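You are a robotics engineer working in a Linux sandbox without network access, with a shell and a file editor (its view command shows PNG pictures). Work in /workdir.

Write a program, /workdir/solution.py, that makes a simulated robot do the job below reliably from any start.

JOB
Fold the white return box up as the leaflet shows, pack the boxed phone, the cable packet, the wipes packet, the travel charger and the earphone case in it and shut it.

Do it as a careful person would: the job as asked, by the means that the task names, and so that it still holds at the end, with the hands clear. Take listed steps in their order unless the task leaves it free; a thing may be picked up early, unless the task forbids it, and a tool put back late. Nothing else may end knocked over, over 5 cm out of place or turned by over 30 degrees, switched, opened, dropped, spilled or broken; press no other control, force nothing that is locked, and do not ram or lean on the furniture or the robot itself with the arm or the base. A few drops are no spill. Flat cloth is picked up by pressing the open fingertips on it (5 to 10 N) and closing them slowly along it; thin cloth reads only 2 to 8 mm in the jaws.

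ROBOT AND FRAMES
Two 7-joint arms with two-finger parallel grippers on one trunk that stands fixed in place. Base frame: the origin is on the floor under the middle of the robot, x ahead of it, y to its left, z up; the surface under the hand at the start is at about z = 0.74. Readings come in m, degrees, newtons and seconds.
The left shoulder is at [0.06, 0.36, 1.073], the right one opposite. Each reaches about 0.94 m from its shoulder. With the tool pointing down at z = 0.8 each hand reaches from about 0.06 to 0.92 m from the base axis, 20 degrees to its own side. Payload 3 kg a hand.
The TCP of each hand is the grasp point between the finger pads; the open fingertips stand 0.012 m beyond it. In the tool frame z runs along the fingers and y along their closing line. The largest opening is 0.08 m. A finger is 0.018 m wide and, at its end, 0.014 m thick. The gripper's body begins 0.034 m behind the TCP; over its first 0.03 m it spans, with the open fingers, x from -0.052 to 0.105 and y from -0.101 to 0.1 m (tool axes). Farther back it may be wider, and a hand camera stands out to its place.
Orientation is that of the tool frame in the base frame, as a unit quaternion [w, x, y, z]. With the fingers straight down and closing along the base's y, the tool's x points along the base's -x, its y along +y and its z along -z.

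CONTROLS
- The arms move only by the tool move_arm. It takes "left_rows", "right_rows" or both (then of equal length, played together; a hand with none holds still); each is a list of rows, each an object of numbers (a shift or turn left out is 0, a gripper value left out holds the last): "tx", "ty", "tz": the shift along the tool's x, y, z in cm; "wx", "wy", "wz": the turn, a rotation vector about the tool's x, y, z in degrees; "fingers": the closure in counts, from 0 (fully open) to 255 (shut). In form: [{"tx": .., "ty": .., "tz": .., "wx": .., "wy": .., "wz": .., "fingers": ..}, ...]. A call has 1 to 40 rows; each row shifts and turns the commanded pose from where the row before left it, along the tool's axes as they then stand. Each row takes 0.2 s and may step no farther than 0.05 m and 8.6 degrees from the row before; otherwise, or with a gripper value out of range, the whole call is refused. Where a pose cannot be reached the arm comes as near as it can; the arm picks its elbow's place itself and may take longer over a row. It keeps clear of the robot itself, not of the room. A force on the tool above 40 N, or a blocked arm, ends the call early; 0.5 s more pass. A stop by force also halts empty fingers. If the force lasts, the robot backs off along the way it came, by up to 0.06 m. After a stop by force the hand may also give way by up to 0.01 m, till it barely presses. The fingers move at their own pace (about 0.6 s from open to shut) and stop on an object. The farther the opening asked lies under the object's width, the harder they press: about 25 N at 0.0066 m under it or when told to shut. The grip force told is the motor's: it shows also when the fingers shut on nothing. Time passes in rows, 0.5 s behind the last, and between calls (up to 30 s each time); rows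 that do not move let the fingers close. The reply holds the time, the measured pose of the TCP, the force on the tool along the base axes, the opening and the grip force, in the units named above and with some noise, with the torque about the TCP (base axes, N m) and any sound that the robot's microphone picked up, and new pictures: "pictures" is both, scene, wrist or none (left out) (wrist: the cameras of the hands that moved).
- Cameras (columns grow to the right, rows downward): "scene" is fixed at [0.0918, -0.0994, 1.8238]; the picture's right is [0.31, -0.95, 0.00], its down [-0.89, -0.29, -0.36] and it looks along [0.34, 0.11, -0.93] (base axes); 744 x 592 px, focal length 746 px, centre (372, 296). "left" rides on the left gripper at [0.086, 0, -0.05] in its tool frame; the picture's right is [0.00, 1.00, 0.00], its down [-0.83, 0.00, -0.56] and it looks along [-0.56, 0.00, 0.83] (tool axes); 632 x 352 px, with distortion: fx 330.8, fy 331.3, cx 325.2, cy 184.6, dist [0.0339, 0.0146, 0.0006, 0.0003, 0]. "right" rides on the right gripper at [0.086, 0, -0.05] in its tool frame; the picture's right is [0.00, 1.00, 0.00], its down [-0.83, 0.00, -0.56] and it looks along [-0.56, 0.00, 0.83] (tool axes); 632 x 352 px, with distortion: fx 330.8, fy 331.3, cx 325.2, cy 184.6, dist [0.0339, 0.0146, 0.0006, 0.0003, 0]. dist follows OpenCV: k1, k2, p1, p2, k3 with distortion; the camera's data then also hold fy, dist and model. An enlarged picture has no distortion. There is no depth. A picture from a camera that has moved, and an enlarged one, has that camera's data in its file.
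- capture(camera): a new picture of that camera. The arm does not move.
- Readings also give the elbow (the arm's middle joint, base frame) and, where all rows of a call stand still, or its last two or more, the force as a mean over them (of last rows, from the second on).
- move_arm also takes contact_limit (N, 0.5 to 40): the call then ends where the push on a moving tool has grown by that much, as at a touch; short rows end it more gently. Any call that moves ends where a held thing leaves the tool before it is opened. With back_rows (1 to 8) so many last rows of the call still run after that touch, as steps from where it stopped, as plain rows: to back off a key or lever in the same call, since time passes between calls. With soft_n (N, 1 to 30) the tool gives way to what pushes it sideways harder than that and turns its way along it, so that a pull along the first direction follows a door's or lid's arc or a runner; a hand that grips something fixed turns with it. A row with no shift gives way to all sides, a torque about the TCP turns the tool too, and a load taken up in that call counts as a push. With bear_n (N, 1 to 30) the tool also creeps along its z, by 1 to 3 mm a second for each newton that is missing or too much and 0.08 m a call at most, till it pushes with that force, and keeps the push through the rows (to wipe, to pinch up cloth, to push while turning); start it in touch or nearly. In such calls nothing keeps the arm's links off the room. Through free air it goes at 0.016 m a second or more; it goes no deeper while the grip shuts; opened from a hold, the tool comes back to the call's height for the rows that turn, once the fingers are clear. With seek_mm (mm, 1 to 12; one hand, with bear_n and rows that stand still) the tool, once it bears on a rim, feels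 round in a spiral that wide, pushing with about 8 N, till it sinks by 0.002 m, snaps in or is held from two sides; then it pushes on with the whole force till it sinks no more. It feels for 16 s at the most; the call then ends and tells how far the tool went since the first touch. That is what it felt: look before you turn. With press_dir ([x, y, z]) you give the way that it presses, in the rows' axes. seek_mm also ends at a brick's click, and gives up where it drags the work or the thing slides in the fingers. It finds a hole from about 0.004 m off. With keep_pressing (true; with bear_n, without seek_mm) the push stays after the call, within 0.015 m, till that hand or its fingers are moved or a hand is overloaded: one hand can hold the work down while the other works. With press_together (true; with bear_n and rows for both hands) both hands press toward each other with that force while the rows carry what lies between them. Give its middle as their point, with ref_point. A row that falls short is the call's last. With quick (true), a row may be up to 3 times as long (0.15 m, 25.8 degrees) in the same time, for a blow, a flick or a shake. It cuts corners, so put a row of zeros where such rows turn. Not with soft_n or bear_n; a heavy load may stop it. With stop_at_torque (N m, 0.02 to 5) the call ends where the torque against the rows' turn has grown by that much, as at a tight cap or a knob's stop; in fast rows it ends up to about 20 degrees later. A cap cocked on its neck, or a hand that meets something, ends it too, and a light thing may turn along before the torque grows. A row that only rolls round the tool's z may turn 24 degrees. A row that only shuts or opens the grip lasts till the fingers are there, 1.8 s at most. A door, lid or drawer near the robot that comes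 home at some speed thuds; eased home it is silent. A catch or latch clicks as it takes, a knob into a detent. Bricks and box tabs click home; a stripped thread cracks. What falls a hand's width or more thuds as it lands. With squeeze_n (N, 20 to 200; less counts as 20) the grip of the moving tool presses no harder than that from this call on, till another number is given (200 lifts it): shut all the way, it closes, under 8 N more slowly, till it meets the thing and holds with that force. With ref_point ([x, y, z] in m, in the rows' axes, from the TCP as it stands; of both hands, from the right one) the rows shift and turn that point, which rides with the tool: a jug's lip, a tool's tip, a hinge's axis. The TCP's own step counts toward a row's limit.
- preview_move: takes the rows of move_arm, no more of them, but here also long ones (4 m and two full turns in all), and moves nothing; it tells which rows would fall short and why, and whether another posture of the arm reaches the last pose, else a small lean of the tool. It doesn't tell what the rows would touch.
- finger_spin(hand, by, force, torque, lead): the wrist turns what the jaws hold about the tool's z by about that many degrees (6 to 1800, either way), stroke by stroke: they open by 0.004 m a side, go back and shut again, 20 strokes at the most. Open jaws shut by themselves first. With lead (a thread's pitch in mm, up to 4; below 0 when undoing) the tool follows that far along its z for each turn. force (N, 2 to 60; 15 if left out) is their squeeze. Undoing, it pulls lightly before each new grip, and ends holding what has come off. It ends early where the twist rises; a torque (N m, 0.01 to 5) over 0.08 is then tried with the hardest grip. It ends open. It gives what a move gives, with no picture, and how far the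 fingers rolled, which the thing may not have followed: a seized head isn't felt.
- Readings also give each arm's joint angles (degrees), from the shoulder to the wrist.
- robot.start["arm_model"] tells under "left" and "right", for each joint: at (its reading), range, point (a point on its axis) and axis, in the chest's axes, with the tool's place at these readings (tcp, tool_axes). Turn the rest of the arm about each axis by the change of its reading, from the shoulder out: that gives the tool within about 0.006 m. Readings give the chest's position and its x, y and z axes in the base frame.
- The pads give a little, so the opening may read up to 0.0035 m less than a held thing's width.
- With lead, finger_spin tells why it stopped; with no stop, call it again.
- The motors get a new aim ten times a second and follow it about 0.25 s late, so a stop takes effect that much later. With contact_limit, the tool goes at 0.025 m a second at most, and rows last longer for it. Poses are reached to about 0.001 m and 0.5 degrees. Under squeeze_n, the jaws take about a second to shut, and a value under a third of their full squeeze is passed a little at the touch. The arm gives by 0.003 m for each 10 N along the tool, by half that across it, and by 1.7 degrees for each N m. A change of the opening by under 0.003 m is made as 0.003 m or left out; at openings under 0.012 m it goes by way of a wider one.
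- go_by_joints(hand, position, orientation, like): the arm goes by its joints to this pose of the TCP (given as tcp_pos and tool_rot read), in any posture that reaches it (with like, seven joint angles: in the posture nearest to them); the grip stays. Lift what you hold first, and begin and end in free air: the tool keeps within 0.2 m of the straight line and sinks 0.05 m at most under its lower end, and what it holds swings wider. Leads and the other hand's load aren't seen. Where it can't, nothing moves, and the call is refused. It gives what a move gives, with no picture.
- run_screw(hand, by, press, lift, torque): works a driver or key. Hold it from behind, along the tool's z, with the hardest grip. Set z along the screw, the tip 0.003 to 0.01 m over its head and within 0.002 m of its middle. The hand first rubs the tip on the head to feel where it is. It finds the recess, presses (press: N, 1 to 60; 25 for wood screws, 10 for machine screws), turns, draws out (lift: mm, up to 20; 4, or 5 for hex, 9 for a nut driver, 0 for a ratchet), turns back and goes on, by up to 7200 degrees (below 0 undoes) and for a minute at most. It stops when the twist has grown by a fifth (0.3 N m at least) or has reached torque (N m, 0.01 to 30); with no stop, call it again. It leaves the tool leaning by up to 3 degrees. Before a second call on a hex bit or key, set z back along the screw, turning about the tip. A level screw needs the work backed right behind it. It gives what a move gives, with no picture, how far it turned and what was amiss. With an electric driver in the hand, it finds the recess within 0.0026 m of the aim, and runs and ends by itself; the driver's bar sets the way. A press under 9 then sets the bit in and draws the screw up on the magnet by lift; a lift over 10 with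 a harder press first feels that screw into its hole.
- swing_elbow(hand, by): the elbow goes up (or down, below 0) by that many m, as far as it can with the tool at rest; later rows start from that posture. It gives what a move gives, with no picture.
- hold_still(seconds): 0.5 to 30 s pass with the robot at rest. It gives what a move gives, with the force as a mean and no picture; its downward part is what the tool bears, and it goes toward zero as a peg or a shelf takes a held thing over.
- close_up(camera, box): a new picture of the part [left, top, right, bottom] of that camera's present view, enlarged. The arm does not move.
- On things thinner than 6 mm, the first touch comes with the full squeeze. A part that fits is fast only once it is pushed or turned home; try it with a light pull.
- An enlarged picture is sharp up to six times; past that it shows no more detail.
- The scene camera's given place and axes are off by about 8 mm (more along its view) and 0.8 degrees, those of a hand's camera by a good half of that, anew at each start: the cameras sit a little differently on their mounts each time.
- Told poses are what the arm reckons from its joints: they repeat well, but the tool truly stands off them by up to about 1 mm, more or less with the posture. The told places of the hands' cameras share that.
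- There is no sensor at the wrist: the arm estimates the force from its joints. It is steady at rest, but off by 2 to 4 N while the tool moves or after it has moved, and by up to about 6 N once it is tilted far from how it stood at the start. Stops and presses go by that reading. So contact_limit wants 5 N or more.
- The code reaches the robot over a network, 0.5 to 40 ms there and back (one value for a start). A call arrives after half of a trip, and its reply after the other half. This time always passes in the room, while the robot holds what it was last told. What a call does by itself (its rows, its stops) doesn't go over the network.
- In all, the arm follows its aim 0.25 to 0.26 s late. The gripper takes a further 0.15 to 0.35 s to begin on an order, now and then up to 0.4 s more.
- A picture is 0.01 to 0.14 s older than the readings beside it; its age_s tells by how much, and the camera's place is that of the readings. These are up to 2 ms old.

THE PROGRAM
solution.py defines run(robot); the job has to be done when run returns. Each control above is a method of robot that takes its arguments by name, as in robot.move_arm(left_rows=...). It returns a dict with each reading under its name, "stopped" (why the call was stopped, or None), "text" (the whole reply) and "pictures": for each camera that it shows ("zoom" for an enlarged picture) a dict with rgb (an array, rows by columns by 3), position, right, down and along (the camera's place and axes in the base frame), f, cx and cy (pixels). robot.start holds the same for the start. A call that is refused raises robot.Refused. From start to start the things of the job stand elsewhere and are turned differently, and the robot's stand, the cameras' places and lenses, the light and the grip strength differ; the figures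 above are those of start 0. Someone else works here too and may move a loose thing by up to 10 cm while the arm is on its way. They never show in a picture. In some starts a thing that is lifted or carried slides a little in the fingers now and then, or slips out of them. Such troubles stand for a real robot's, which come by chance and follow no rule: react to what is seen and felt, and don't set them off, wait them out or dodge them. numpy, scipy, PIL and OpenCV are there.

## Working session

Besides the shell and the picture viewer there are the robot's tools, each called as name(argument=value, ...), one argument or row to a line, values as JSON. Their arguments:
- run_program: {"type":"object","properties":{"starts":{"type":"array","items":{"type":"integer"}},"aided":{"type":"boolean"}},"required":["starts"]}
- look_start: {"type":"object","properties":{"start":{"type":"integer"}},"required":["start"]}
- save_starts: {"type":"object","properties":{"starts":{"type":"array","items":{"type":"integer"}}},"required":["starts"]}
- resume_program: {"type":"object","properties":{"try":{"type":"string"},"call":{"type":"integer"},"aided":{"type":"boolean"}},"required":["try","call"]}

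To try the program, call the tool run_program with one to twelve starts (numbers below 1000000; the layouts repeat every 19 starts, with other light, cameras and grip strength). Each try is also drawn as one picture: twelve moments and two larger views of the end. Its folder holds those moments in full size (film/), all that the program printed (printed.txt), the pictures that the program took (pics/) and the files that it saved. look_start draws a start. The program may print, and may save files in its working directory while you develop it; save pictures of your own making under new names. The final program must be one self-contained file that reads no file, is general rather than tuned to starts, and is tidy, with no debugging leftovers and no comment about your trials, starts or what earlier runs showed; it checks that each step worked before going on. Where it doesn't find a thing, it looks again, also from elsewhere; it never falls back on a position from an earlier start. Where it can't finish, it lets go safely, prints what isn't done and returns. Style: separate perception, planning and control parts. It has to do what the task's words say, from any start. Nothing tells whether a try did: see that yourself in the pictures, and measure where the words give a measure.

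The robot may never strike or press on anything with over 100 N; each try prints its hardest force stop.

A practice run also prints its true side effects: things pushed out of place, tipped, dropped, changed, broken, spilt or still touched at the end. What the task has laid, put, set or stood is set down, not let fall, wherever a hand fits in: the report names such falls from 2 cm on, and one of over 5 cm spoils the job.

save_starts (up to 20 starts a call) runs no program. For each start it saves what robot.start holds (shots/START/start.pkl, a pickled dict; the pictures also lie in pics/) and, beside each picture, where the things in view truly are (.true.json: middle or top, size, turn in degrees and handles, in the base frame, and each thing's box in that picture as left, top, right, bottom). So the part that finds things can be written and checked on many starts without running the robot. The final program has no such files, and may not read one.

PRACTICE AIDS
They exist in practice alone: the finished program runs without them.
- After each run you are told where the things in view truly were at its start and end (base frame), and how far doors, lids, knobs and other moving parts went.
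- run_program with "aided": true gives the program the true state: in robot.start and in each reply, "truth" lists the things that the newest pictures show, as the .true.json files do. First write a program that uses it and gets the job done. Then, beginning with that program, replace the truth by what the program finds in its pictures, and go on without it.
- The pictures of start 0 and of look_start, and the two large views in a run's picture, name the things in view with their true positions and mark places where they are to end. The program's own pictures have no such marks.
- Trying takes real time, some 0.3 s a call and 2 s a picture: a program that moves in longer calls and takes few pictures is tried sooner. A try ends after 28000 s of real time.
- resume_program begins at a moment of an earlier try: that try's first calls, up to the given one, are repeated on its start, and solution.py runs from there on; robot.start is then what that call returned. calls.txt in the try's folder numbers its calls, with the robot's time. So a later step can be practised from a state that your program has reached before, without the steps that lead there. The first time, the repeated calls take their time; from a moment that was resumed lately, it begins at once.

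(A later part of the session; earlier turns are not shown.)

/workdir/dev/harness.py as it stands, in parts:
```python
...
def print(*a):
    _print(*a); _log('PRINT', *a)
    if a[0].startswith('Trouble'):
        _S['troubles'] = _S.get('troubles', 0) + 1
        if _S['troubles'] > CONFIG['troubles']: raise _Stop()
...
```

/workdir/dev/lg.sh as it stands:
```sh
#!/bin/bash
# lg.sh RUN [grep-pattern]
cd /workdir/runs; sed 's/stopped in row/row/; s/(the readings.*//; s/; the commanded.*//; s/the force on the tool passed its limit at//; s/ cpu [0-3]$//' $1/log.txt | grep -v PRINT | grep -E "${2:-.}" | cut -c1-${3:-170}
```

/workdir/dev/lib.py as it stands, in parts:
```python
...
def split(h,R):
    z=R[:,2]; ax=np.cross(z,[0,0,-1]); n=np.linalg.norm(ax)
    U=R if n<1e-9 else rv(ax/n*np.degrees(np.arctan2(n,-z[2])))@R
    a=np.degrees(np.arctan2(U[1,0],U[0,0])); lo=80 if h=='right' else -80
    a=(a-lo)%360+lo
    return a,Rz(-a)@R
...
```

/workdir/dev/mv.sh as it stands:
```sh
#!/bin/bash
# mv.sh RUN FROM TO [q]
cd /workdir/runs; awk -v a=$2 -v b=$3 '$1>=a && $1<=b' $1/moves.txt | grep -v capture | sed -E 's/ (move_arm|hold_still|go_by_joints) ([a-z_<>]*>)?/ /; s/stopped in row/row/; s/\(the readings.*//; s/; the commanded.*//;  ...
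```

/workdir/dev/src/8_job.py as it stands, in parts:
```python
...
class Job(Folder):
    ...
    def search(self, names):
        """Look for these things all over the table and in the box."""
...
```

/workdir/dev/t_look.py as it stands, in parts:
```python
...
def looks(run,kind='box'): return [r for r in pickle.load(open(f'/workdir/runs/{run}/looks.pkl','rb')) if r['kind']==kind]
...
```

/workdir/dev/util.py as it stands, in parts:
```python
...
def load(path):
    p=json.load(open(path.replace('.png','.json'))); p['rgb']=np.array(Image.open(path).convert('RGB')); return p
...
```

```bash
cd /workdir/dev; for s in 2:255:290 3:252:284 6:209:240 7:227:258 13:256:290; do IFS=: read a b c <<< $s; echo "-- $a"; ./mv.sh 053_start$a $b $c | grep -v "travel\|hold>" | sed -E 's/ \| r [^|]*$//' | cut -c1-130 | head -17; done
```

```text
-- 2
255 t339.2 press l [-0.0 159.1 16.9] F[-8 -2 12] w80.0
256 t340.1 press l [-0.0 159.1 16.8] F[-7 -2 21] w80.0
258 t342.2 swing r [-0.5 -130.7 160.0] F[-0 -2 0] w0.0
259 t343.8 swing r [1.2 -163.1 156.2] F[1 -1 0] w0.0
260 t345.6 swing r [0.6 -195.6 152.8] F[0 -0 0] w0.0
261 t346.9 lock_front_wall r [0.6 -195.2 61.7] F[-1 -0 0] w0.0
262 t353.4 lock_front_wall r [0.8 -74.5 36.2] F[-4 3 15] w21.1
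263 t356.9 wait l [0.3 158.9 16.8] F[-7 -2 20] w80.0
264 t358.9 lock_front_wall r [0.9 -78.7 31.3] F[-0 2 -0] w15.1
265 t360.8 lock_front_wall r [1.7 -80.5 27.2] F[-4 -5 11] w9.1
266 t361.9 lock_front_wall r [1.9 -80.5 24.6] F[-3 -6 20] w9.1
267 t363.4 wait l [0.3 158.9 16.8] F[-6 -2 20] w80.0
268 t364.3 lock_front_wall r [2.0 -80.5 24.4] F[-5 -7 25] w9.1
269 t365.8 wait l [0.3 159.0 16.8] F[-6 -3 20] w80.0
270 t366.8 lock_front_wall r [2.1 -80.4 24.2] F[-4 -9 30] w9.2
271 t368.3 wait l [0.3 159.0 16.8] F[-6 -2 20] w80.0
272 t369.0 lock_front_wall r [2.2 -80.2 23.7] F[-2 -8 32] w9.4
-- 3
253 t346.5 swing l [0.5 -130.3 160.2] F[-1 1 -0] w0.0
254 t348.2 swing l [-1.4 -162.0 156.5] F[1 1 -0] w0.0
255 t349.8 swing l [-0.3 -195.8 151.8] F[2 2 0] w0.0
256 t351.2 lock_front_wall l [-0.6 -194.2 61.9] F[0 2 0] w0.0
257 t358.8 lock_front_wall l [-0.3 -77.1 30.3] F[-0 3 5] w9.2
258 t362.3 wait l [-0.3 -77.3 29.9] F[-1 4 3] w8.8
259 t364.2 lock_front_wall l [-0.7 -77.3 28.6] F[-0 4 2] w15.3
260 t366.1 lock_front_wall l [-0.2 -77.7 25.3] F[2 3 8] w8.8
261 t367.2 lock_front_wall l [-0.2 -77.7 25.2] F[7 2 21] w8.8
262 t368.7 wait l [-0.3 -77.7 25.1] F[6 2 20] w8.8
263 t369.7 lock_front_wall l [-0.4 -77.7 25.0] F[8 -1 27] w8.8
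264 t371.2 wait l [-0.4 -77.7 25.0] F[8 -1 27] w8.8
265 t372.1 lock_front_wall l [-0.5 -77.7 24.9] F[6 -2 33] w8.8
266 t373.6 wait l [-0.5 -77.7 24.9] F[6 -2 33] w8.8
267 t374.3 lock_front_wall l [-0.5 -77.7 24.9] F[2 -1 32] w8.8
268 t375.8 wait l [-0.5 -77.7 24.8] F[2 -1 31] w8.8
269 t376.5 lock_front_wall l [-0.5 -77.7 24.8] F[3 -1 34] w9.2
-- 6
209 t293.4 press r [0.3 159.4 16.9] F[4 2 14] w79.6
210 t294.3 press r [0.3 159.4 16.7] F[5 2 23] w79.6
212 t295.9 swing l [-0.2 -130.1 160.3] F[-0 0 -2] w0.0
213 t297.5 swing l [-1.1 -161.8 156.4] F[-1 1 -0] w0.0
214 t299.2 swing l [-0.3 -194.9 152.6] F[-0 2 -1] w0.0
215 t300.5 lock_front_wall l [0.6 -194.6 62.0] F[-1 1 -2] w0.0
216 t308.0 lock_front_wall l [-0.7 -77.2 30.3] F[-2 2 5] w11.7
217 t311.6 wait l [-0.8 -78.8 29.4] F[-2 0 3] w8.8
218 t313.3 lock_front_wall l [0.4 -76.6 28.6] F[-1 4 1] w15.3
219 t315.2 lock_front_wall l [0.2 -78.4 25.1] F[-1 2 5] w9.7
220 t316.3 lock_front_wall l [-0.0 -78.4 24.8] F[5 -2 20] w9.7
221 t317.8 wait l [-0.0 -78.4 24.7] F[4 -2 20] w9.6
222 t318.7 lock_front_wall l [-0.1 -78.4 24.6] F[7 -4 27] w9.6
223 t320.2 wait l [-0.2 -78.4 24.6] F[7 -4 27] w9.7
224 t321.1 lock_front_wall l [-0.3 -78.4 24.2] F[2 -3 29] w9.7
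225 t322.6 wait l [-0.3 -78.4 24.1] F[2 -3 29] w9.7
226 t323.4 lock_front_wall l [-0.4 -78.6 23.8] F[4 -4 33] w10.1
-- 7
227 t324.2 press r [0.1 159.4 16.8] F[4 1 14] w80.1
228 t325.1 press r [0.1 159.3 16.6] F[4 1 23] w80.1
230 t328.2 swing l [0.0 -130.7 160.0] F[1 -0 -0] w0.0
231 t329.9 swing l [-1.5 -162.9 156.9] F[1 0 1] w0.0
232 t331.5 swing l [0.1 -195.5 152.5] F[0 1 -1] w0.0
233 t332.8 lock_front_wall l [0.4 -194.9 62.4] F[-0 1 1] w0.0
234 t340.1 lock_front_wall l [-0.6 -78.2 32.8] F[2 -1 9] w11.2
235 t343.7 wait l [-0.6 -79.4 31.8] F[1 -3 9] w8.8
236 t345.8 lock_front_wall l [-0.3 -78.2 31.8] F[-0 3 1] w15.0
237 t347.7 lock_front_wall l [0.3 -79.6 24.9] F[3 -1 7] w9.1
238 t348.8 lock_front_wall l [0.2 -79.6 24.7] F[8 -4 22] w9.1
239 t350.3 wait l [0.1 -79.6 24.7] F[8 -4 21] w9.1
240 t351.2 lock_front_wall l [-0.0 -79.6 24.5] F[7 -5 28] w9.1
241 t352.7 wait l [-0.0 -79.5 24.5] F[7 -5 27] w9.1
242 t353.6 lock_front_wall l [-0.0 -79.5 24.5] F[5 -6 32] w9.1
243 t355.2 wait l [-0.1 -79.5 24.4] F[5 -6 31] w9.1
244 t355.9 lock_front_wall l [-0.1 -79.5 24.4] F[4 -5 32] w9.1
-- 13
256 t351.1 press r [-0.5 159.3 17.1] F[5 2 15] w80.0
257 t352.1 press r [-0.5 159.3 16.9] F[4 2 22] w80.0
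259 t355.3 swing l [0.6 -129.7 160.6] F[1 0 -0] w0.0
260 t357.0 swing l [-0.9 -162.5 155.8] F[1 1 -0] w0.0
261 t358.6 swing l [0.4 -195.2 152.3] F[-1 -1 0] w0.0
262 t360.0 lock_front_wall l [0.1 -195.1 62.0] F[0 -0 -0] w0.0
263 t367.1 lock_front_wall l [-0.8 -77.0 31.5] F[0 1 10] w10.6
264 t370.6 wait l [-0.6 -78.1 30.7] F[1 0 6] w8.9
265 t372.5 lock_front_wall l [-0.4 -76.9 30.6] F[-1 2 -0] w15.1
266 t374.4 lock_front_wall l [-0.7 -78.0 25.3] F[1 -0 9] w8.9
267 t375.6 lock_front_wall l [-0.7 -77.9 25.2] F[5 -2 22] w8.9
268 t377.1 wait l [-0.7 -77.9 25.2] F[5 -2 21] w8.9
269 t378.0 lock_front_wall l [-0.8 -77.9 25.1] F[5 -3 28] w8.9
270 t379.5 wait l [-0.8 -77.9 25.0] F[5 -3 28] w9.0
271 t380.4 lock_front_wall l [-0.8 -77.9 25.0] F[4 -4 32] w9.0
272 t382.0 wait l [-0.9 -77.9 24.9] F[4 -4 32] w9.0
273 t382.7 lock_front_wall l [-0.9 -77.9 24.9] F[2 -4 34] w9.0
```

```bash
cd /workdir/runs; for s in 2 3 6 7 9 13 16 17; do python3 - $s <<'EOF'
import re,sys
s=sys.argv[1]; out=[]; on=False
for l in open(f'053_start{s}/moves.txt'):
    w=l.split()
    if len(w)>3 and w[3]=='lock_front_wall>action' or (len(w)>3 and w[3].endswith('action>wait') and 'lock' in w[3]):
        h='r' if s=='2' else 'l'
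        m=re.search(h+r' \[(\S+) (\S+) (\S+)\] F\[(\S+) (\S+) (\S+)\] w(\S+)',l)
        if w[2]=='move_arm' or 'click' in l: out.append('y%s z%s F%s,%s w%s%s'%(m[2],m[3],m[5],m[6],m[7],' CLICK'*l.count('click')))
        if float(m[7])>30: break
print(s,' | '.join(out[3:]))
EOF
done
```

```text
2 
3 
6 
7 
9 
13 
16 
17 
```

```bash
cd /workdir/runs; sed -n '262,263p' 053_start3/moves.txt | cut -c1-260; cat > ../dev/lock.py <<'EOF'
import re,sys,glob
for d in sorted(glob.glob(f'/workdir/runs/{sys.argv[1]}_start*')):
    out=[]; n=0
    for l in open(d+'/moves.txt'):
        w=l.split()
        if len(w)>3 and w[3] in('lock_front_wall','lock_front_wall>wait','lock_front_wall>seat','lock_front_wall>seat>wait'):
            m=re.search(r'[lr] \[(\S+) (\S+) (\S+)\] F\[(\S+) (\S+) (\S+)\] w(\S+)',l)
            if w[2]=='move_arm': out.append('y%s z%s F%s,%s w%s'%(m[2][1:],m[3],m[5],m[6],m[7])); last=float(m[7])
            if 'click' in l: out.append('CLICK'*l.count('click'))
            if last>30 and len(out)>3: 
                if len(sys.argv)<3: break
    print(d.split('_')[-1],' | '.join(out[2:]))
EOF
python3 ../dev/lock.py 053
```

```text
262 t368.7 hold_still lock_front_wall>wait l [-0.3 -77.7 25.1] F[6 2 20] w8.8 q[3 38 20 119 -28 28 44] | r [-0.3 159.6 16.6] F[2 1 23] w79.9 q[-10 41 29 124 -15 16 -63]  
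263 t369.7 move_arm lock_front_wall l [-0.4 -77.7 25.0] F[8 -1 27] w8.8 q[3 38 20 119 -28 28 44]  
start13 y76.9 z30.6 F2,-0 w15.1 | y78.0 z25.3 F-0,9 w8.9 | y77.9 z25.2 F-2,22 w8.9 | y77.9 z25.1 F-3,28 w8.9 | y77.9 z25.0 F-4,32 w9.0 | y77.9 z24.9 F-4,34 w9.0 | y77.9 z24.9 F-4,34 w9.0 | y77.9 z24.8 F-4,35 w9.0 | y77.9 z24.8 F-2,33 w9.0 | y78.0 z24.5 F-4,32 w9.0 | y78.0 z24.5 F-0,34 w9.0 | y78.0 z24.4 F-7,37 w9.0 | y77.9 z25.6 F-0,3 w40.2
start16 y77.4 z30.9 F3,0 w15.3 | y78.7 z25.6 F0,10 w9.1 | y78.7 z24.7 F-3,23 w9.1 | y78.7 z24.5 F-4,29 w9.1 | y78.7 z24.3 F-3,30 w9.1 | y78.7 z24.0 F-3,33 w9.4 | y78.7 z23.5 F-3,33 w9.6 | y78.9 z22.7 F-5,34 w9.4 | CLICKCLICK | y78.8 z23.1 F0,2 w39.5
start17 y77.3 z28.5 F3,2 w15.3 | y79.0 z25.3 F-0,8 w9.5 | y79.0 z25.1 F-3,21 w9.5 | y79.0 z24.8 F-4,28 w9.5 | y79.1 z23.7 F-4,31 w9.9 | y78.9 z23.1 F-4,32 w10.1 | CLICKCLICK | y79.2 z23.4 F0,0 w39.5
start2 y78.7 z31.3 F2,-0 w15.1 | y80.5 z27.2 F-5,11 w9.1 | y80.5 z24.6 F-6,20 w9.1 | y80.5 z24.4 F-7,25 w9.1 | y80.4 z24.2 F-9,30 w9.2 | y80.2 z23.7 F-8,32 w9.4 | y80.2 z23.3 F-9,33 w9.5 | y80.3 z22.7 F-9,33 w9.7 | CLICKCLICK | y80.4 z23.0 F-1,0 w39.4
start3 y77.3 z28.6 F4,2 w15.3 | y77.7 z25.3 F3,8 w8.8 | y77.7 z25.2 F2,21 w8.8 | y77.7 z25.0 F-1,27 w8.8 | y77.7 z24.9 F-2,33 w8.8 | y77.7 z24.9 F-1,32 w8.8 | y77.7 z24.8 F-1,34 w9.2 | y77.5 z24.9 F-0,36 w9.2 | y77.6 z24.8 F-0,34 w9.2 | y77.6 z24.7 F-4,33 w9.2 | y77.6 z24.6 F2,35 w9.2 | y77.6 z24.5 F-4,36 w9.2 | y77.3 z25.6 F1,2 w40.5
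start6 y76.6 z28.6 F4,1 w15.3 | y78.4 z25.1 F2,5 w9.7 | y78.4 z24.8 F-2,20 w9.7 | y78.4 z24.6 F-4,27 w9.6 | y78.4 z24.2 F-3,29 w9.7 | y78.6 z23.8 F-4,33 w10.1 | y78.5 z22.9 F-4,31 w10.3 | y78.5 z22.5 F-4,33 w10.4 | CLICKCLICK | y78.9 z23.0 F2,-0 w39.4
start7 y78.2 z31.8 F3,1 w15.0 | y79.6 z24.9 F-1,7 w9.1 | y79.6 z24.7 F-4,22 w9.1 | y79.6 z24.5 F-5,28 w9.1 | y79.5 z24.5 F-6,32 w9.1 | y79.5 z24.4 F-5,32 w9.1 | y79.5 z24.4 F-5,31 w9.1 | y79.3 z24.3 F-6,33 w9.1 | y79.3 z24.2 F-5,36 w9.1 | y79.3 z24.1 F-7,36 w9.1 | y79.3 z24.0 F-1,33 w9.1 | y79.3 z23.8 F-9,37 w9.1 | y78.8 z25.1 F2,3 w40.3
start9 y78.3 z31.5 F6,1 w15.1 | y79.0 z25.2 F-3,8 w9.4 | y79.1 z24.9 F-5,21 w9.2 | y79.1 z24.8 F-6,29 w9.2 | y79.1 z24.7 F-7,31 w9.2 | y79.4 z24.3 F-7,32 w9.2 | y79.5 z24.0 F-8,34 w9.4 | y79.2 z23.6 F-7,33 w9.4 | y79.3 z23.3 F-5,33 w9.4 | y79.5 z22.7 F-10,34 w9.5 | CLICKCLICK | y79.6 z23.0 F1,5 w39.4
```

```bash
cd /workdir/dev; for s in 2 9 6 16 17; do echo "-- $s"; ./lg.sh 053_start$s . 150 | sed -n '/== shut/,$p' | grep -v "look hold" | head -9; done; for s in 2 6 16 17; do echo "-- $s"; grep -E " shut>(tuck_lid|crease_lid)(>wait)? " ../runs/053_start$s/moves.txt | head -14| sed -E 's/ (move_arm|hold_still) shut>//; s/ q\[[^]]*\]//g; s/stopped in row/row/; s/\(the readings.*//; s/the force on the tool passed its limit at//' | cut -c1-140; done
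```

```text
-- 2
528 t752 == shut the box
560 t804 look crease_lid moved 0 err[-0.9 0.1] -0.5 *back 30/23 *lid 22/20
577 t836 look tuck_lid moved 4 err[-0.8 1.8] 0.3 *back 91/88 *lid 93/94
583 t844 end cpu 42 side+ 90 side- 90 front 90 top 86 inner 93 back 88 lid 94 flap 86 wing+ 88 wing- 88 ear++ 90 ear+- 90 ear-+ 90 ear-- 90
-- 9
560 t852 == shut the box
591 t900 look crease_lid moved 0 err[1.0 -0.3] 0.8 *back 34/24 *lid 18/20
608 t930 look tuck_lid moved 1 err[0.3 0.3] 0.6 *back 90/90 *lid 93/92
613 t938 end cpu 102 side+ 90 side- 90 front 90 top 86 inner 93 back 90 lid 92 flap 88 wing+ 89 wing- 88 ear++ 90 ear+- 90 ear-+ 90 ear-- 90
-- 6
486 t705 == shut the box
505 t731 ! shut>tuck_lid row 6 (right hand):  40 N 
527 t782 ! shut>tuck_lid row 15 (right hand):  49 N 
551 t834 ! shut>tuck_lid row 11 (right hand):  70 N 
561 t847 end cpu 93 side+ 90 side- 90 front 90 top 88 inner 92 back 29 lid 47 flap 59 wing+ 87 wing- 87 ear++ 91 ear+- 90 ear-+ 90 ear-- 90
-- 16
551 t816 == shut the box
570 t844 ! shut>tuck_lid row 7 (right hand):  54 N 
582 t857 look shut>tuck_lid>hold>look NOT FOUND
594 t875 ! shut>tuck_lid row 7 (right hand):  48 N 
603 t887 end cpu 56 side+ 89 side- 89 front 90 top 86 inner 93 back 1 lid 33 flap 57 wing+ 89 wing- 86 ear++ 91 ear+- 90 ear-+ 90 ear-- 90
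-- 17
506 t729 == shut the box
536 t777 look crease_lid moved 0 err[1.6 0.1] 0.0 flap 60/7 *back 32/22 *lid 21/20
540 t786 ! shut>tuck_lid row 10 (right hand):  41 N 
562 t813 ! shut>tuck_lid row 10 (right hand):  40 N 
572 t825 end cpu 44 side+ 89 side- 89 front 90 top 88 inner 92 back 26 lid 40 flap 11 wing+ 88 wing- 87 ear++ 91 ear+- 90 ear-+ 90 ear-- 90
-- 2
551 t788.4crease_lid l [-0.6 1.1 159.9] F[-2 -2 -1] w59.7  
552 t792.0crease_lid>wait l [-0.7 0.3 159.4] F[-2 -3 0] w59.7 | r [0.1 -80.1 70.7] F[-2 1 28] w80.0  
553 t794.5crease_lid l [-0.4 225.2 139.4] F[-3 -1 1] w59.7  
554 t796.1crease_lid l [-0.4 265.0 178.8] F[-4 -4 -2] w59.5  
563 t808.8tuck_lid l [0.5 280.5 109.7] F[-1 -3 -1] w79.6  
564 t811.5tuck_lid l [0.7 68.6 86.8] F[-1 -2 -2] w79.4  
565 t814.1tuck_lid r [-0.1 -139.7 110.0] F[-1 -0 -0] w60.1  
566 t815.0tuck_lid l [1.2 62.0 78.5] F[-3 -1 -1] w79.6  
567 t816.1tuck_lid r [0.6 -90.3 135.6] F[0 -1 0] w60.1  
568 t820.4tuck_lid l [0.7 49.4 70.5] F[-2 -0 0] w79.6 | r [-0.1 -119.6 82.1] F[-0 0 -0] w60.1  
569 t821.9tuck_lid l [0.8 44.2 62.1] F[-3 -2 2] w79.7  
570 t828.4tuck_lid>wait l [0.8 44.0 62.1] F[-2 -2 2] w79.6 | r [-0.1 -119.8 82.0] F[-1 -0 -0] w60.1  
571 t829.9tuck_lid l [0.7 46.9 66.5] F[-3 -2 -0] w79.6  
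572 t831.0tuck_lid l [0.2 47.1 150.4] F[-1 -2 -2] w79.6  
-- 6
504 t728.9tuck_lid r [-0.0 299.4 88.3] F[-1 -0 1] w79.6  
505 t730.6tuck_lid r [-1.5 197.2 160.5] F[0 3 3] w79.7 row 6 (right hand):  40 N 
526 t778.0tuck_lid r [-0.7 313.8 64.0] F[0 2 0] w79.6  
527 t781.5tuck_lid r [-2.8 60.0 131.7] F[1 -0 2] w79.7 row 15 (right hand):  49 N 
550 t831.5tuck_lid r [0.2 281.5 109.6] F[-0 0 0] w79.6  
551 t834.2tuck_lid r [-4.5 78.4 128.6] F[-3 1 2] w80.0 row 11 (right hand):  70 N 
-- 16
569 t842.2tuck_lid r [-0.4 302.6 83.5] F[-0 1 1] w80.1  
570 t844.1tuck_lid r [-2.2 163.7 178.1] F[-3 -0 4] w80.1 row 7 (right hand):  54 N 
593 t873.2tuck_lid r [0.1 282.0 110.1] F[-0 1 3] w80.1  
594 t875.1tuck_lid r [-2.1 145.0 182.0] F[-1 -1 4] w80.1 row 7 (right hand):  48 N 
-- 17
527 t762.4crease_lid r [0.2 0.9 158.9] F[1 1 2] w60.1  
528 t766.0crease_lid>wait l [-1.2 -79.1 71.0] F[3 2 27] w79.8 | r [-0.2 1.4 159.1] F[0 1 2] w60.1  
529 t768.5crease_lid r [-0.2 225.7 139.7] F[2 1 3] w60.1  
530 t769.4crease_lid r [-0.1 265.8 179.4] F[-0 -1 -1] w60.1  
539 t783.6tuck_lid r [0.4 281.8 109.7] F[1 2 2] w80.0  
540 t786.0tuck_lid r [-1.3 75.0 147.5] F[-0 -0 4] w80.0 row 10 (right hand):  41 N 
561 t810.2tuck_lid r [-0.8 281.2 110.1] F[1 -0 0] w80.0  
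562 t812.6tuck_lid r [-0.9 67.0 149.8] F[1 4 4] w80.0 row 10 (right hand):  40 N 
```

```bash
cd /workdir/dev; ./lg.sh 053_start17 . 130 | sed -n '/== raise the back/,$p' | grep -v "^[0-9]* t[0-9]* put"; echo; ./lg.sh 053_start16 . 130 | sed -n '/== shut/,$p'; echo;  ./lg.sh 053_start6 . 130 | sed -n '/== shut/,$p' | head -8
```

```text
277 t398 == raise the back wall and the lid
302 t429 look lift moved 0 err[1.1 0.6] -0.1 *flap 20/20
327 t463 look raise_lid moved 0 err[0.9 -0.4] -0.1 *back 21/-1 *lid 10/10
327 t463 == fold the lid's wings and flap
332 t468 look hold moved 2 err[0.3 1.4] -0.1 *back 22/-1 *lid 9/10
334 t471 look hold moved 1 err[0.6 0.1] -0.1 *back 21/21 *lid 11/10
350 t495 look lift moved 1 err[0.3 -2.0] 0.1 *wing+ 20/20
358 t512 look bend moved 0 err[0.4 -2.7] 0.1 *wing+ 88/88
367 t526 look lift moved 0 err[1.3 -2.6] -0.1 *wing- 10/11
375 t542 look bend moved 1 err[0.9 -2.4] -0.1 *wing- 87/87
385 t560 look bend moved 0 err[0.9 -2.2] -0.2 *flap 60/60
385 t560 == pack the wipes packet
399 t580 sight move_thing wipes packet err[0.1 0.6] -0.0 whole 1.00 true in box [-307.3 459.9 9.0] 16.2
409 t593 sight put wipes packet err[0.4 0.2] 0.8 whole 1.00 true in box [-135.3 461.5 9.0] 18.2
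414 t599 sight move_thing wipes packet err[0.0 0.6] 0.3 whole 1.00 true in box [-135.3 461.5 9.0] 18.2
421 t609 look move_thing moved 0 err[0.7 1.5] -0.1 
426 t617 sight put wipes packet err[0.3 0.1] 0.4 whole 1.00 true in box [-20.6 -38.5 12.0] -89.9
426 t617 == pack the earphone case
432 t623 sight move_thing earphone case err[-0.7 0.9] 0.4 whole 1.00 true in box [54.7 450.6 11.0] 77.1
439 t634 look move_thing moved 1 err[0.4 0.8] -0.3 
444 t642 sight put earphone case err[-3.5 1.2] 0.7 whole 1.00 true in box [-68.3 -15.2 14.0] 89.3
444 t642 == pack the travel charger
451 t651 sight move_thing travel charger err[-1.7 -1.1] 0.1 whole 1.00 true in box [-29.0 435.0 11.0] -72.7
458 t662 look move_thing moved 1 err[0.7 1.4] -0.3 
463 t670 sight put travel charger None true in box [73.2 21.0 14.0] 89.3
469 t677 sight sight travel charger err[-1.1 -2.7] 0.2 whole 1.00 true in box [73.2 21.0 14.0] 89.3
469 t677 sight sight travel charger err[-2.4 6.2] 1.7 whole 0.53 true in box [73.2 21.0 14.0] 89.3
469 t677 == pack the cable packet
475 t684 sight move_thing cable packet err[-1.5 -0.9] 0.7 whole 1.00 true in box [-91.8 -397.8 10.0] 65.3
482 t694 look move_thing moved 0 err[0.9 1.4] -0.3 
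487 t702 sight put cable packet err[0.7 -1.1] 1.2 whole 1.00 true in box [50.2 -25.2 13.0] -0.7
487 t702 == pack the boxed phone
494 t711 sight move_thing boxed phone err[-0.4 -0.7] 0.0 whole 1.00 true in box [-131.7 -274.0 8.0] 0.3
501 t722 look move_thing moved 0 err[1.0 1.3] -0.3 
506 t729 sight put boxed phone err[-1.8 -1.0] -0.0 whole 1.00 true in box [-22.2 43.7 11.0] 0.3
506 t729 == shut the box
512 t736 look hold moved 0 err[0.9 1.3] -0.2 *back 22/22 *lid 9/9
515 t741 look hold moved 1 err[1.5 0.9] -0.2 *back 23/22 *lid 8/9
521 t748 look hold moved 1 err[1.8 0.4] -0.1 *back 22/22 *lid 9/9
536 t777 look crease_lid moved 0 err[1.6 0.1] 0.0 flap 60/7 *back 32/22 *lid 21/20
540 t786 ! shut>tuck_lid row 10 (right hand):  41 N 
549 t795 look hold moved 4 err[1.4 1.1] 0.4 flap 60/11 *back 85/22 *lid 91/41
552 t799 look hold moved 1 err[0.9 1.0] 0.5 flap 60/11 *back 84/22 *lid 95/41
558 t805 look hold moved 0 err[0.4 0.8] 0.6 flap 60/11 *back 85/22 *lid 95/41
562 t813 ! shut>tuck_lid row 10 (right hand):  40 N 
572 t825 end cpu 44 side+ 89 side- 89 front 90 top 88 inner 92 back 26 lid 40 flap 11 wing+ 88 wing- 87 ear++ 91 ear+- 90 ear-+ 90

551 t816 == shut the box
557 t822 look hold moved 1 err[0.5 0.3] -0.4 *back 20/19 *lid 17/11
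560 t828 look hold moved 0 err[0.6 -0.1] -0.4 *back 20/19 *lid 17/11
566 t836 look hold moved 0 err[0.6 -0.5] -0.4 *back 19/19 *lid 18/11
570 t844 ! shut>tuck_lid row 7 (right hand):  54 N 
579 t852 look hold moved 1 err[0.2 0.2] 0.6 *back 87/19 *lid 90/28
582 t857 look shut>tuck_lid>hold>look NOT FOUND
584 t861 look hold moved 1 err[-0.4 -0.4] 0.4 *back 88/19 *lid 87/28
590 t868 look hold moved 1 err[-0.8 -0.7] 0.4 *back 92/19 *lid 84/28
594 t875 ! shut>tuck_lid row 7 (right hand):  48 N 
603 t887 end cpu 56 side+ 89 side- 89 front 90 top 86 inner 93 back 1 lid 33 flap 57 wing+ 89 wing- 86 ear++ 91 ear+- 90 ear-+ 90 

486 t705 == shut the box
492 t711 look hold moved 0 err[-0.3 1.1] -0.1 *back 21/22 *lid 16/8
495 t716 look hold moved 1 err[-0.2 0.4] -0.1 *back 21/22 *lid 16/8
501 t722 look hold moved 0 err[-0.2 0.2] -0.2 *back 21/22 *lid 15/8
505 t731 ! shut>tuck_lid row 6 (right hand):  40 N 
514 t739 look hold moved 0 err[0.6 1.1] 0.0 *back 11/22 *lid 22/21 cpu 25
517 t767 look hold moved 1 err[0.7 0.5] 0.1 *back 12/22 *lid 20/21
523 t773 look hold moved 0 err[0.7 0.3] 0.1 *back 12/22 *lid 20/21
```

```bash
cd /workdir/dev; cat pv.py | head -20; python3 - <<'EOF'
import pickle
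L=pickle.load(open('/workdir/runs/053_start17/looks.pkl','rb'))
last=None
for r in L:
    t=r['truth'].get('white return box lid flap')
    if t and r['n']>380 and (t['n'],t['now'])!=last: last=(t['n'],t['now']); print(last,end=' ')
EOF
```

```text
#!/usr/bin/env python3
# pv.py RUN cols scale CALL... (call numbers of captures; fN = film frame) -> pics/s.png
import sys; sys.path.insert(0,'/workdir/dev')
from util import *
run,cols,sc=sys.argv[1],int(sys.argv[2]),float(sys.argv[3]); ims=[]
for a in sys.argv[4:]:
    r=run
    if ':' in a: r,a=a.split(':')
    f=sorted(glob.glob(rundir(r)+'/film/*.png'))[int(a[1:])] if a[0]=='f' else picmap(r)[int(a)]
    im=np.array(Image.open(f).convert('RGB')); k=sc*632/im.shape[1]; im=cv2.resize(im,None,fx=k,fy=k,interpolation=cv2.INTER_AREA)
    cv2.putText(im,a,(3,14),0,0.5,(255,255,0),1); ims.append(im)
sheet(ims,cols,'/workdir/pics/s.png')
(385, 59.7) (399, 59.7) (409, 59.7) (414, 59.7) (418, 59.7) (432, 59.7) (436, 59.7) (451, 59.7) (455, 59.7) (469, 59.7) (475, 59.7) (479, 59.7) (494, 59.7) (498, 59.7) (512, 59.7) (515, 59.7) (521, 59.6) (536, 7.1) (549, 11.3) (552, 11.3) (558, 11.3) 
```

```bash
cd /workdir/dev; ./mv.sh 053_start17 513 537 q | cut -c1-170; echo; ./mv.sh 053_start9 575 586 q | cut -c1-170; python3 pv.py 053_start17 2 0.8 521 536 f10 f11
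```

```text
513 t739.8 swing l [1.1 -88.8 159.5] F[1 0 1] w79.8 q[-8 12 31 135 29 34 -94]
514 t741.2 swing l [-0.2 -79.2 109.3] F[2 -1 0] w79.8 q[-5 20 30 135 60 26 -124]
516 t743.0 press l [-0.4 -79.7 113.1] F[2 -0 0] w79.8 q[-5 20 30 135 60 26 -123]
517 t745.0 press l [-0.5 -79.5 76.1] F[1 1 1] w79.8 q[-6 26 30 133 63 22 -128]
518 t745.7 press l [-0.5 -79.6 72.4] F[1 2 1] w79.8 q[-6 26 30 133 63 22 -128]
519 t746.6 press l [-0.4 -79.5 71.2] F[5 2 17] w79.8 q[-6 27 30 133 63 22 -129]
520 t747.5 press l [-0.4 -79.5 71.0] F[5 2 27] w79.8 q[-6 27 30 133 63 22 -129]
522 t750.3 rise r [39.8 291.2 254.3] F[0 -1 -2] w80.0 q[-16 -15 30 146 10 48 7]
523 t751.3 swing r [39.1 291.3 254.7] F[-1 -1 -2] w60.1 q[-16 -15 30 146 10 48 7]
524 t752.8 swing r [27.0 288.9 253.2] F[1 0 -1] w60.1 q[-16 -12 28 144 16 48 -29]
525 t754.4 swing r [14.0 287.1 253.7] F[2 -0 -1] w60.1 q[-17 -10 27 142 22 48 -65]
526 t755.9 swing r [-0.7 287.4 254.4] F[1 -0 1] w60.1 q[-14 -8 22 140 28 48 -101]
527 t762.4 crease_lid r [0.2 0.9 158.9] F[1 1 2] w60.1 q[12 23 27 121 -1 31 -52]
528 t766.0 wait l [-1.2 -79.1 71.0] F[3 2 27] w79.8 q[-6 27 30 133 63 22 -129] | r [-0.2 1.4 159.1] F[0 1 2] w60.1 q[12 23 27 121 -1 31 -52]
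529 t768.5 crease_lid r [-0.2 225.7 139.7] F[2 1 3] w60.1 q[-8 10 26 141 17 27 -87]
530 t769.4 crease_lid r [-0.1 265.8 179.4] F[-0 -1 -1] w60.1 q[-12 2 25 142 20 34 -93]
531 t770.5 rise r [0.0 265.9 254.1] F[-1 1 -1] w60.1 q[-12 -7 24 139 21 46 -92]
532 t771.7 swing r [-0.8 266.0 254.7] F[1 1 -1] w80.0 q[-12 -7 24 139 21 46 -92]
533 t773.3 swing r [11.1 229.5 255.7] F[-1 -1 -2] w80.0 q[-11 -7 29 138 16 48 -53]
534 t775.0 swing r [24.3 194.0 256.9] F[-1 -0 -1] w80.0 q[-11 -7 34 138 11 48 -14]
535 t776.6 swing r [40.0 160.2 260.0] F[-1 -0 -1] w80.0 q[-5 -7 34 137 5 49 25]
537 t780.8 swing r [22.9 222.2 245.9] F[-1 0 0] w80.0 q[-8 -6 24 138 26 51 -2]

575 t871.0 press l [-0.6 -80.1 70.9] F[1 1 24] w79.6 q[-5 26 30 134 66 22 -131]
577 t873.1 rise r [40.6 290.4 255.2] F[-1 1 -2] w80.1 q[-16 -16 30 146 11 49 5]
578 t874.3 swing r [40.9 290.5 255.3] F[-1 1 -3] w60.0 q[-16 -17 30 146 11 49 5]
579 t875.8 swing r [28.4 286.7 254.4] F[1 0 -1] w60.0 q[-15 -14 28 144 16 48 -30]
580 t877.4 swing r [14.4 284.5 254.4] F[1 1 -1] w60.0 q[-16 -11 27 142 23 49 -66]
581 t879.0 swing r [0.3 284.0 254.7] F[1 2 -1] w60.0 q[-13 -8 22 141 29 48 -101]
582 t885.5 crease_lid r [0.9 1.1 159.8] F[-0 2 1] w60.0 q[13 22 27 122 -1 31 -52]
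583 t889.1 wait l [-1.2 -80.3 70.9] F[-0 1 24] w79.6 q[-5 26 30 134 66 22 -131] | r [0.7 1.2 160.0] F[-1 2 1] w60.0 q[12 22 27 122 -1 31 -52]
584 t891.6 crease_lid r [0.3 224.8 139.4] F[1 0 1] w60.0 q[-8 9 26 142 17 27 -87]
585 t892.7 crease_lid r [1.2 264.3 179.4] F[-1 1 -1] w60.0 q[-11 1 25 143 20 34 -93]
586 t893.8 rise r [1.2 264.8 255.4] F[-1 1 -3] w60.0 q[-11 -9 24 140 21 47 -92]
```

View /workdir/pics/s.png

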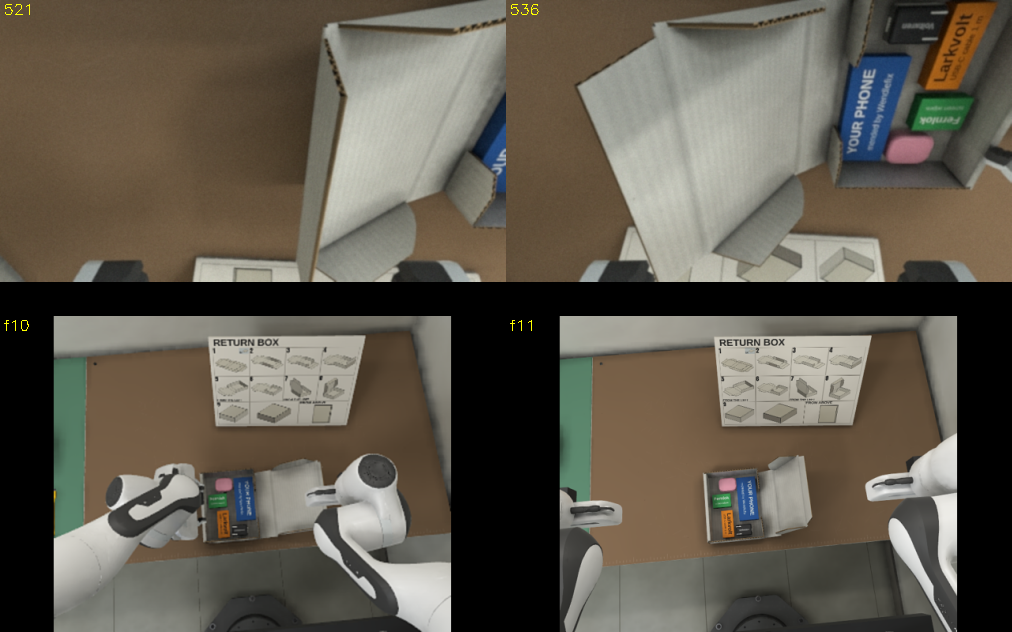

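```bash
cd /workdir
sed -n 1,300p dev/src/3_see.py
```

```text
# ======================================================================================
# Perception
# ======================================================================================

class View:
    """A picture with its camera, put right by what is known of how that camera sits on its mount."""

    def __init__(self, picture, camera, opening=None):
        self.camera = camera
        self.rgb = picture['rgb'].astype(np.float32)
        self.told = np.array(picture['position']), np.column_stack([picture[k] for k in ('right', 'down', 'along')])
        self.focal = vec(picture['f'], picture.get('fy', picture['f']))
        self.centre = vec(picture['cx'], picture['cy']) - 0.5
        self.dist = np.array(picture.get('dist', np.zeros(5)), float)
        self.correct(np.zeros(6))
        self.usable = np.zeros(self.rgb.shape[:2], np.uint8)
        self.usable[2:-2, 2:-2] = 1
        if opening is not None:
            self.hide_fingers(opening)
        log = np.log(cv2.GaussianBlur(self.rgb, (0, 0), 0.7) + 4)
        red, green, blue = np.moveaxis(log, -1, 0)
        self.colour = np.dstack([red - blue, green - (red + blue) / 2, log.mean(-1)])
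        self.tint = self.board = self.brown = None
        self.table_edge = -np.inf

    def correct(self, mount):
        """Apply a shift (m) and a turn (degrees), both in the camera's own axes."""
        position, axes = self.told
        self.position, self.axes = position + axes @ mount[:3], axes @ from_rotvec(mount[3:])

    def balance(self, table_colour):
        """Sort the pixels into board and brown (the table and the board's cut edges)."""
        self.tint = self.colour - table_colour.astype(np.float32)
        warmth, green = self.tint[..., 0], np.abs(self.tint[..., 1])
        self.board = (np.abs(warmth - BOARD_WARMTH) < 0.21) & (green < 0.12) & (self.tint[..., 2] > -0.45)
        self.brown = (warmth > -0.23) & (warmth < 0.55) & (green < 0.16)

    def hide_fingers(self, opening):
        for k in (1, -1):
            corners = [(x, k * (opening / 2 + y), z) for x in (-0.014, 0.016)
                       for y, z in ((-0.004, 0.016), (0.018, 0.016), (-0.004, -0.015), (0.03, -0.015))]
            in_camera = (np.array(corners) - CAMERA_ON_TOOL[0]) @ CAMERA_ON_TOOL[1]
            self.hide(self.project(in_camera @ self.told[1].T + self.told[0]))

    def hide_arm(self, posture, pose):
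        """Mark the pixels that the other arm may cover."""
        centres = np.concatenate([posture.balls(), pose.tip_corners(), pose.tip_corners() - 0.02 * pose.axes[:, 2]])
        for centre, radius in zip(centres, np.append(BALL_RADII + 0.01, [0.018] * 8)):
            if (centre - self.position) @ self.axes[:, 2] > radius + 0.005:
                self.hide(self.project(centre + radius * BALL))

    def hide(self, pixels):
        cv2.fillConvexPoly(self.usable, cv2.convexHull(np.clip(pixels, -3000, 3000).astype(np.int32)), 0)

    def pinhole(self, points):
        local = (points - self.position) @ self.axes
        return local[..., :2] / np.maximum(local[..., 2:], 0.005) * self.focal + self.centre

    def project(self, points):
        x, y = np.moveaxis(np.clip((self.pinhole(points) - self.centre) / self.focal, -3, 3), -1, 0)
        k1, k2, p1, p2, _ = self.dist
        r2 = x * x + y * y
        gain = 1 + r2 * (k1 + k2 * r2)
        return np.stack([x * gain + 2 * p1 * x * y + p2 * (r2 + 2 * x * x),
                         y * gain + 2 * p2 * x * y + p1 * (r2 + 2 * y * y)], -1) * self.focal + self.centre

    def ground(self, pixels, height=0.0):
        """Where the rays through pixels meet the plane at this height over the table."""
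        flat = (np.asarray(pixels, float).reshape(-1, 1, 2) - self.centre) / self.focal
        flat = cv2.undistortPoints(flat, np.eye(3), self.dist).reshape(-1, 2)
        rays = np.column_stack([flat, np.ones(len(flat))]) @ self.axes.T
        return self.position + rays * ((TABLE_Z + height - self.position[2]) / np.minimum(rays[:, 2], -0.02))[:, None]

    def at(self, image, pixels):
        """An image's nearest values at pixels; those of its border beyond it."""
        rows, columns = image.shape[:2]
        u, v = np.moveaxis(np.rint(pixels).astype(np.int32), -1, 0)
        return image[np.clip(v, 0, rows - 1), np.clip(u, 0, columns - 1)]

    def between(self, image, pixels):
        """An image's values at a two-dimensional array of pixels, interpolated."""
        return cv2.remap(image, pixels.astype(np.float32), None, cv2.INTER_LINEAR, borderMode=cv2.BORDER_REPLICATE)


BALL = np.array([unit(v) for v in itertools.product((-1, 0, 1), repeat=3) if any(v)])


def ground_grid(x0, x1, y0, y1, step):
    return np.stack(np.meshgrid(np.arange(x0, x1, step), np.arange(y0, y1, step), [TABLE_Z], indexing='ij'), -1)[:, :, 0]


def table_colour(views):
    """The table's colour as one camera sees it: the commonest warm colour ahead of the robot."""
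    samples = []
    for view in views:
        pixels = view.project(ground_grid(0.4, 0.95, -0.55, 0.45, 0.006))
        samples.append(view.at(view.colour, pixels)[view.at(view.usable, pixels) > 0])
    samples = np.concatenate(samples)
    samples = samples[(samples[:, 0] > np.percentile(samples[:, 0], 88) - 0.15) & (np.abs(samples[:, 1]) < 0.15)]
    return np.median(samples, 0)


def best_frame(views, on, off, xs, ys, yaws):
    """Of a grid of frames, the one that best puts the points `on` on board and the points `off` on brown."""
    step, low = 0.004, vec(0.1, -0.9)
    grid = ground_grid(low[0], 1.3, low[1], 0.8, step)
    points, signs = np.concatenate([on, off]), np.repeat([1 / len(on), -1 / len(off)], [len(on), len(off)])
    scores = np.zeros((len(yaws), len(xs), len(ys)))
    for view in views:
        pixels = view.project(grid)
        evidence = view.at((view.board * 1.0 - view.brown) * view.usable, pixels).astype(np.float32)
        evidence = cv2.GaussianBlur(evidence, (0, 0), 1)
        foot, height = view.position[:2], view.position[2] - TABLE_Z
        for i, yaw in enumerate(yaws):
            for point, sign in zip(points @ turn(UP, yaw).T, signs):
                cells = [(foot[a] + (values + point[a] - foot[a]) * height / (height - point[2]) - low[a]) / step
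                         for a, values in enumerate((xs, ys))]
                rows, columns = (np.clip(np.rint(c).astype(int), 0, n - 1) for c, n in zip(cells, evidence.shape))
                scores[i] += sign * evidence[rows][:, columns]
    i, j, k = np.unravel_index(scores.argmax(), scores.shape)
    return Frame(xs[j], ys[k], yaws[i])


# ---- the box: its rim is followed in the pictures, where board meets brown ----

Rim = namedtuple('Rim', 'panel flat place outward along on_table')
Trace = namedtuple('Trace', 'view panel flat pixel normal offset')


def panel_depths(placed, origin, targets):
    """For rays from a point through targets: how far beyond its target each meets each panel (inf: not at all)."""
    rays = targets - origin
    lengths = np.linalg.norm(rays, axis=1)
    depths = np.full((len(targets), len(PANELS)), np.inf)
    for i, (name, (axes, shift)) in enumerate(placed.items()):
        start, ways = (origin - shift) @ axes, rays @ axes
        share = (BOARD / 2 - start[2]) / np.where(np.abs(ways[:, 2]) < 1e-9, 1e-9, ways[:, 2])
        hit = (outside(start + ways * share[:, None], PANELS[name].outline) < 0.3 * MM) & (share > 0)
        depths[hit, i] = ((share - 1) * lengths)[hit]
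    return depths


def visible_rim(eye, box, panels=PANELS):
    """The points of the box's rim that should show board on one side and brown on the other, seen from `eye`."""
    placed = box.placements()
    parts = []
    for i, name in enumerate(PANELS):
        axes, shift = placed[name]
        points, normals, hinges = RIMS[name]
        sight = (eye - shift) @ axes - points
        sight /= np.linalg.norm(sight, axis=1)[:, None]
        flat = points + UP * np.sign(sight[:, 2:]) * BOARD / 2
        cut = np.array([h is None for h in hinges])
        bent = np.array([h is not None and abs(box.fold(h)) > 30 for h in hinges])
        keep = (np.abs(sight[:, 2]) > 0.2) & (cut | bent) & (name in panels)
        shows_cut = cut & ((sight * normals).sum(1) > 0.4)
        parts.append([a[keep] for a in (np.full(len(flat), i), flat, flat @ axes.T + shift, normals @ axes.T,
                                        np.cross(UP, normals) @ axes.T, shows_cut)])
    panel, flat, place, outward, along, shows_cut = (np.concatenate(a) for a in zip(*parts))
    rows = np.arange(len(panel))
    inner, outer = (panel_depths(placed, eye, place + outward * d) for d in (-2.5 * MM, 4 * MM))
    inner[rows, panel] = outer[rows, panel] = np.inf
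    on_table = np.isinf(outer).all(1)
    keep = (inner.min(1) > 0) & (on_table | (shows_cut & (outer.min(1) > 3 * MM)))
    return Rim(*(a[keep] for a in (panel, flat, place, outward, along, on_table)))


def trace_rim(view, box, reach, panels=PANELS):
    """Look for the rim within `reach` of where it should be; `offset` is how far out it lies (nan: not found)."""
    rim = visible_rim(view.position, box, panels)
    pixel = view.project(rim.place)
    seen = view.at(view.usable, pixel) > 0
    rim, pixel = Rim(*(a[seen] for a in rim)), pixel[seen]
    if not seen.any():
        return Trace(view, rim.panel, rim.flat, pixel, pixel, np.zeros(0))
    along, outward = (view.project(rim.place + way * MM) - pixel for way in (rim.along, rim.outward))
    normal = along[:, ::-1] * (1, -1) / np.linalg.norm(along, axis=1)[:, None]
    normal *= np.sign((normal * outward).sum(1))[:, None]
    scale = view.focal[0] / ((rim.place - view.position) @ view.axes[:, 2])
    half = int(np.clip(reach * scale.max(), 2, 40)) + 6
    steps = np.arange(-half, half + 1)
    line = pixel[:, None] + normal[:, None] * steps[:, None]
    board, brown, usable = (view.at(image, line) > 0 for image in (view.board, view.brown, view.usable))

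    def shifted(a, by):
        return np.roll(a, -by, 1)

    light, over_floor = view.at(view.colour[..., 2], line), view.ground(pixel)[:, :1] < view.table_edge + 4 * MM
    brown |= over_floor & rim.on_table[:, None] & (np.abs(light - shifted(light, -3)) > 0.15)
    change = ~shifted(brown, -1) & brown & shifted(board, -3) & shifted(board, -4) & shifted(usable, -4)
    change &= shifted(usable, 2) & (shifted(brown, 1) | ~rim.on_table[:, None])
    change &= (np.abs(steps) <= half - 5) & (np.abs(steps - 0.5) <= reach * scale[:, None] + 1.5)
    at = np.where(change, np.abs(steps - 0.5), 1e9).argmin(1).clip(5, 2 * half - 5)
    colours = view.between(view.rgb, line)[np.arange(len(at))[:, None], at[:, None] + np.arange(-4, 2)]
    contrast = colours[:, 0] - colours[:, -1]
    share = ((colours - colours[:, -1:]) * contrast[:, None]).sum(2) / ((contrast ** 2).sum(1)[:, None] + 1)
    found = np.where(change.any(1), steps[at] - 4.5 + share.clip(0, 1).sum(1), np.nan)
    return Trace(view, rim.panel, rim.flat, pixel + normal * found[:, None], normal, found / scale)


def rim_errors(trace, placed):
    """How far, in pixels, the model's rim lies from the one that was found."""
    found = ~np.isnan(trace.offset)
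    axes, shifts = (np.array(a)[trace.panel[found]] for a in zip(*placed.values()))
    pixel = trace.view.project(np.einsum('nij,nj->ni', axes, trace.flat[found]) + shifts)
    return ((pixel - trace.pixel[found]) * trace.normal[found]).sum(1)


def fit_box(views, box, reaches, folds=(), panels=PANELS, mounts=None, anchor=None):
    """Refine the box's frame and the named folds; with `mounts`, also how the cameras sit (changed in place).

    The frame stays at `anchor` in the ways in which the pictures do not speak against it.
    """
    def tempered(error, soft):
        return np.sign(error) * soft * np.sqrt(np.log1p((error / soft) ** 2))

    cameras = list(mounts or ())
    spread = np.concatenate([[0.02, 0.02, 5], [2.5] * len(folds), [0.005, 0.005, 0.005, 0.6, 0.6, 0.6] * len(cameras)])
    start = np.concatenate([box.frame, [box.fold(name) for name in folds], np.zeros(6 * len(cameras))])
    now = np.concatenate([np.zeros(3 + len(folds))] + [mounts[camera] for camera in cameras]) / spread

    def apply(change):
        values = start + change * spread
        for camera, mount in zip(cameras, values[3 + len(folds):].reshape(-1, 6)):
            mounts[camera] = mount
            for view in views:
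                if view.camera == camera:
                    view.correct(mount)
        return Box(Frame(*values[:3]), {**box.folds, **dict(zip(folds, values[3:]))})

    for reach in reaches:
        traces = [trace_rim(view, apply(now), reach, panels) for view in views]
        soft = max(0.6, reach / (3 * MM))

        def errors(change):
            placed = apply(change).placements()
            error = np.concatenate([rim_errors(trace, placed) for trace in traces])
            drift = np.subtract((start + change * spread)[:3], anchor) / (0.6 * MM, 0.6 * MM, 0.2) if anchor else []
            return np.concatenate([tempered(error, soft), change, tempered(np.array(drift), 2.5)])

        now = least_squares(errors, now, max_nfev=12, xtol=1e-4, ftol=1e-4).x
    return apply(now)


def support(views, box, panels=PANELS, reach=1.5 * MM):
    """How many rim points the pictures bear out, and how many they should show."""
    offsets = np.concatenate([trace_rim(view, box, reach, panels).offset for view in views])
    return int((np.abs(offsets) <= reach).sum()), len(offsets)


def scan_folds(views, box, spans, panels):
    """The box with some folds at the angles, within their spans, which the pictures of these panels bear out best.

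    Angles near the expected ones are tried first. None if the pictures bear out no angle of a wide span.
    """
    def score(guess):
        found, due = support(views, guess, panels, 2.5 * MM)
        return found - 0.3 * (due - found) - 0.05 * sum(abs(guess.fold(name) - box.fold(name)) for name in spans)

    for spread, share in ((10, 0.6), (180, 0.35)):
        grid = [np.arange(max(low, box.fold(name) - spread), min(high, box.fold(name) + spread) + 1, 2)
                for name, (low, high) in spans.items()]
        best = max((box.folded(dict(zip(spans, angles))) for angles in itertools.product(*grid)), key=score)
        found, due = support(views, best, panels, 2.5 * MM)
        if found > max(7, share * due):
            return best
    return box if all(high - low < 30 for low, high in spans.values()) else None


def search_box(views, box, xs, ys, yaws):
    """The box at the frame, of a grid, that fits the pictures best."""
    rim = visible_rim(np.mean([view.position for view in views], 0), box)
    picked = np.flatnonzero(rim.on_table)[::3]
    on, off = (box.frame.from_base(rim.place[picked] + rim.outward[picked] * d) for d in (-8 * MM, 8 * MM))
    return box.moved(best_frame(views, on, off, xs, ys, yaws))


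def locate_box(views, box, spans=None):
    """The box near where it was, or None. The folds in `spans` may lie anywhere between their two angles."""
    spans = spans or {}
    sure, loose = set(PANELS) - family(*spans), [name for name in box.folds if name not in (*spans, 'top')]
    chains = [('front', 'inner'), ('back', 'lid')]
    chains += [(name,) for name in PANELS if name not in sum(chains, ())]
    groups = [group for group in ([name for name in chain if name in spans] for chain in chains) if group]
    for far in (False, True):
        guess = box
        if far:
            x, y, yaw = box.frame
            shifts = np.arange(-0.13, 0.13, 0.005)
            guess = search_box(views, box, x + shifts, y + shifts, yaw + np.arange(-45, 46, 2))
        anchor = None if far else box.frame
        guess = fit_box(views, guess, (8 * MM, 3 * MM), [name for name in loose if name in sure], sure, anchor=anchor)
        for i, names in enumerate(groups):
            panels = family(*names) - family(*sum(groups[i + 1:], []))
            guess = guess and scan_folds(views, guess, {name: spans[name] for name in names}, panels)
        if guess:
            guess = guess.folded({name: box.fold(name) for name in loose})
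            guess = fit_box(views, guess, (3 * MM, 2 * MM), [*spans, *loose], anchor=anchor)
            found, due = support(views, guess)
```

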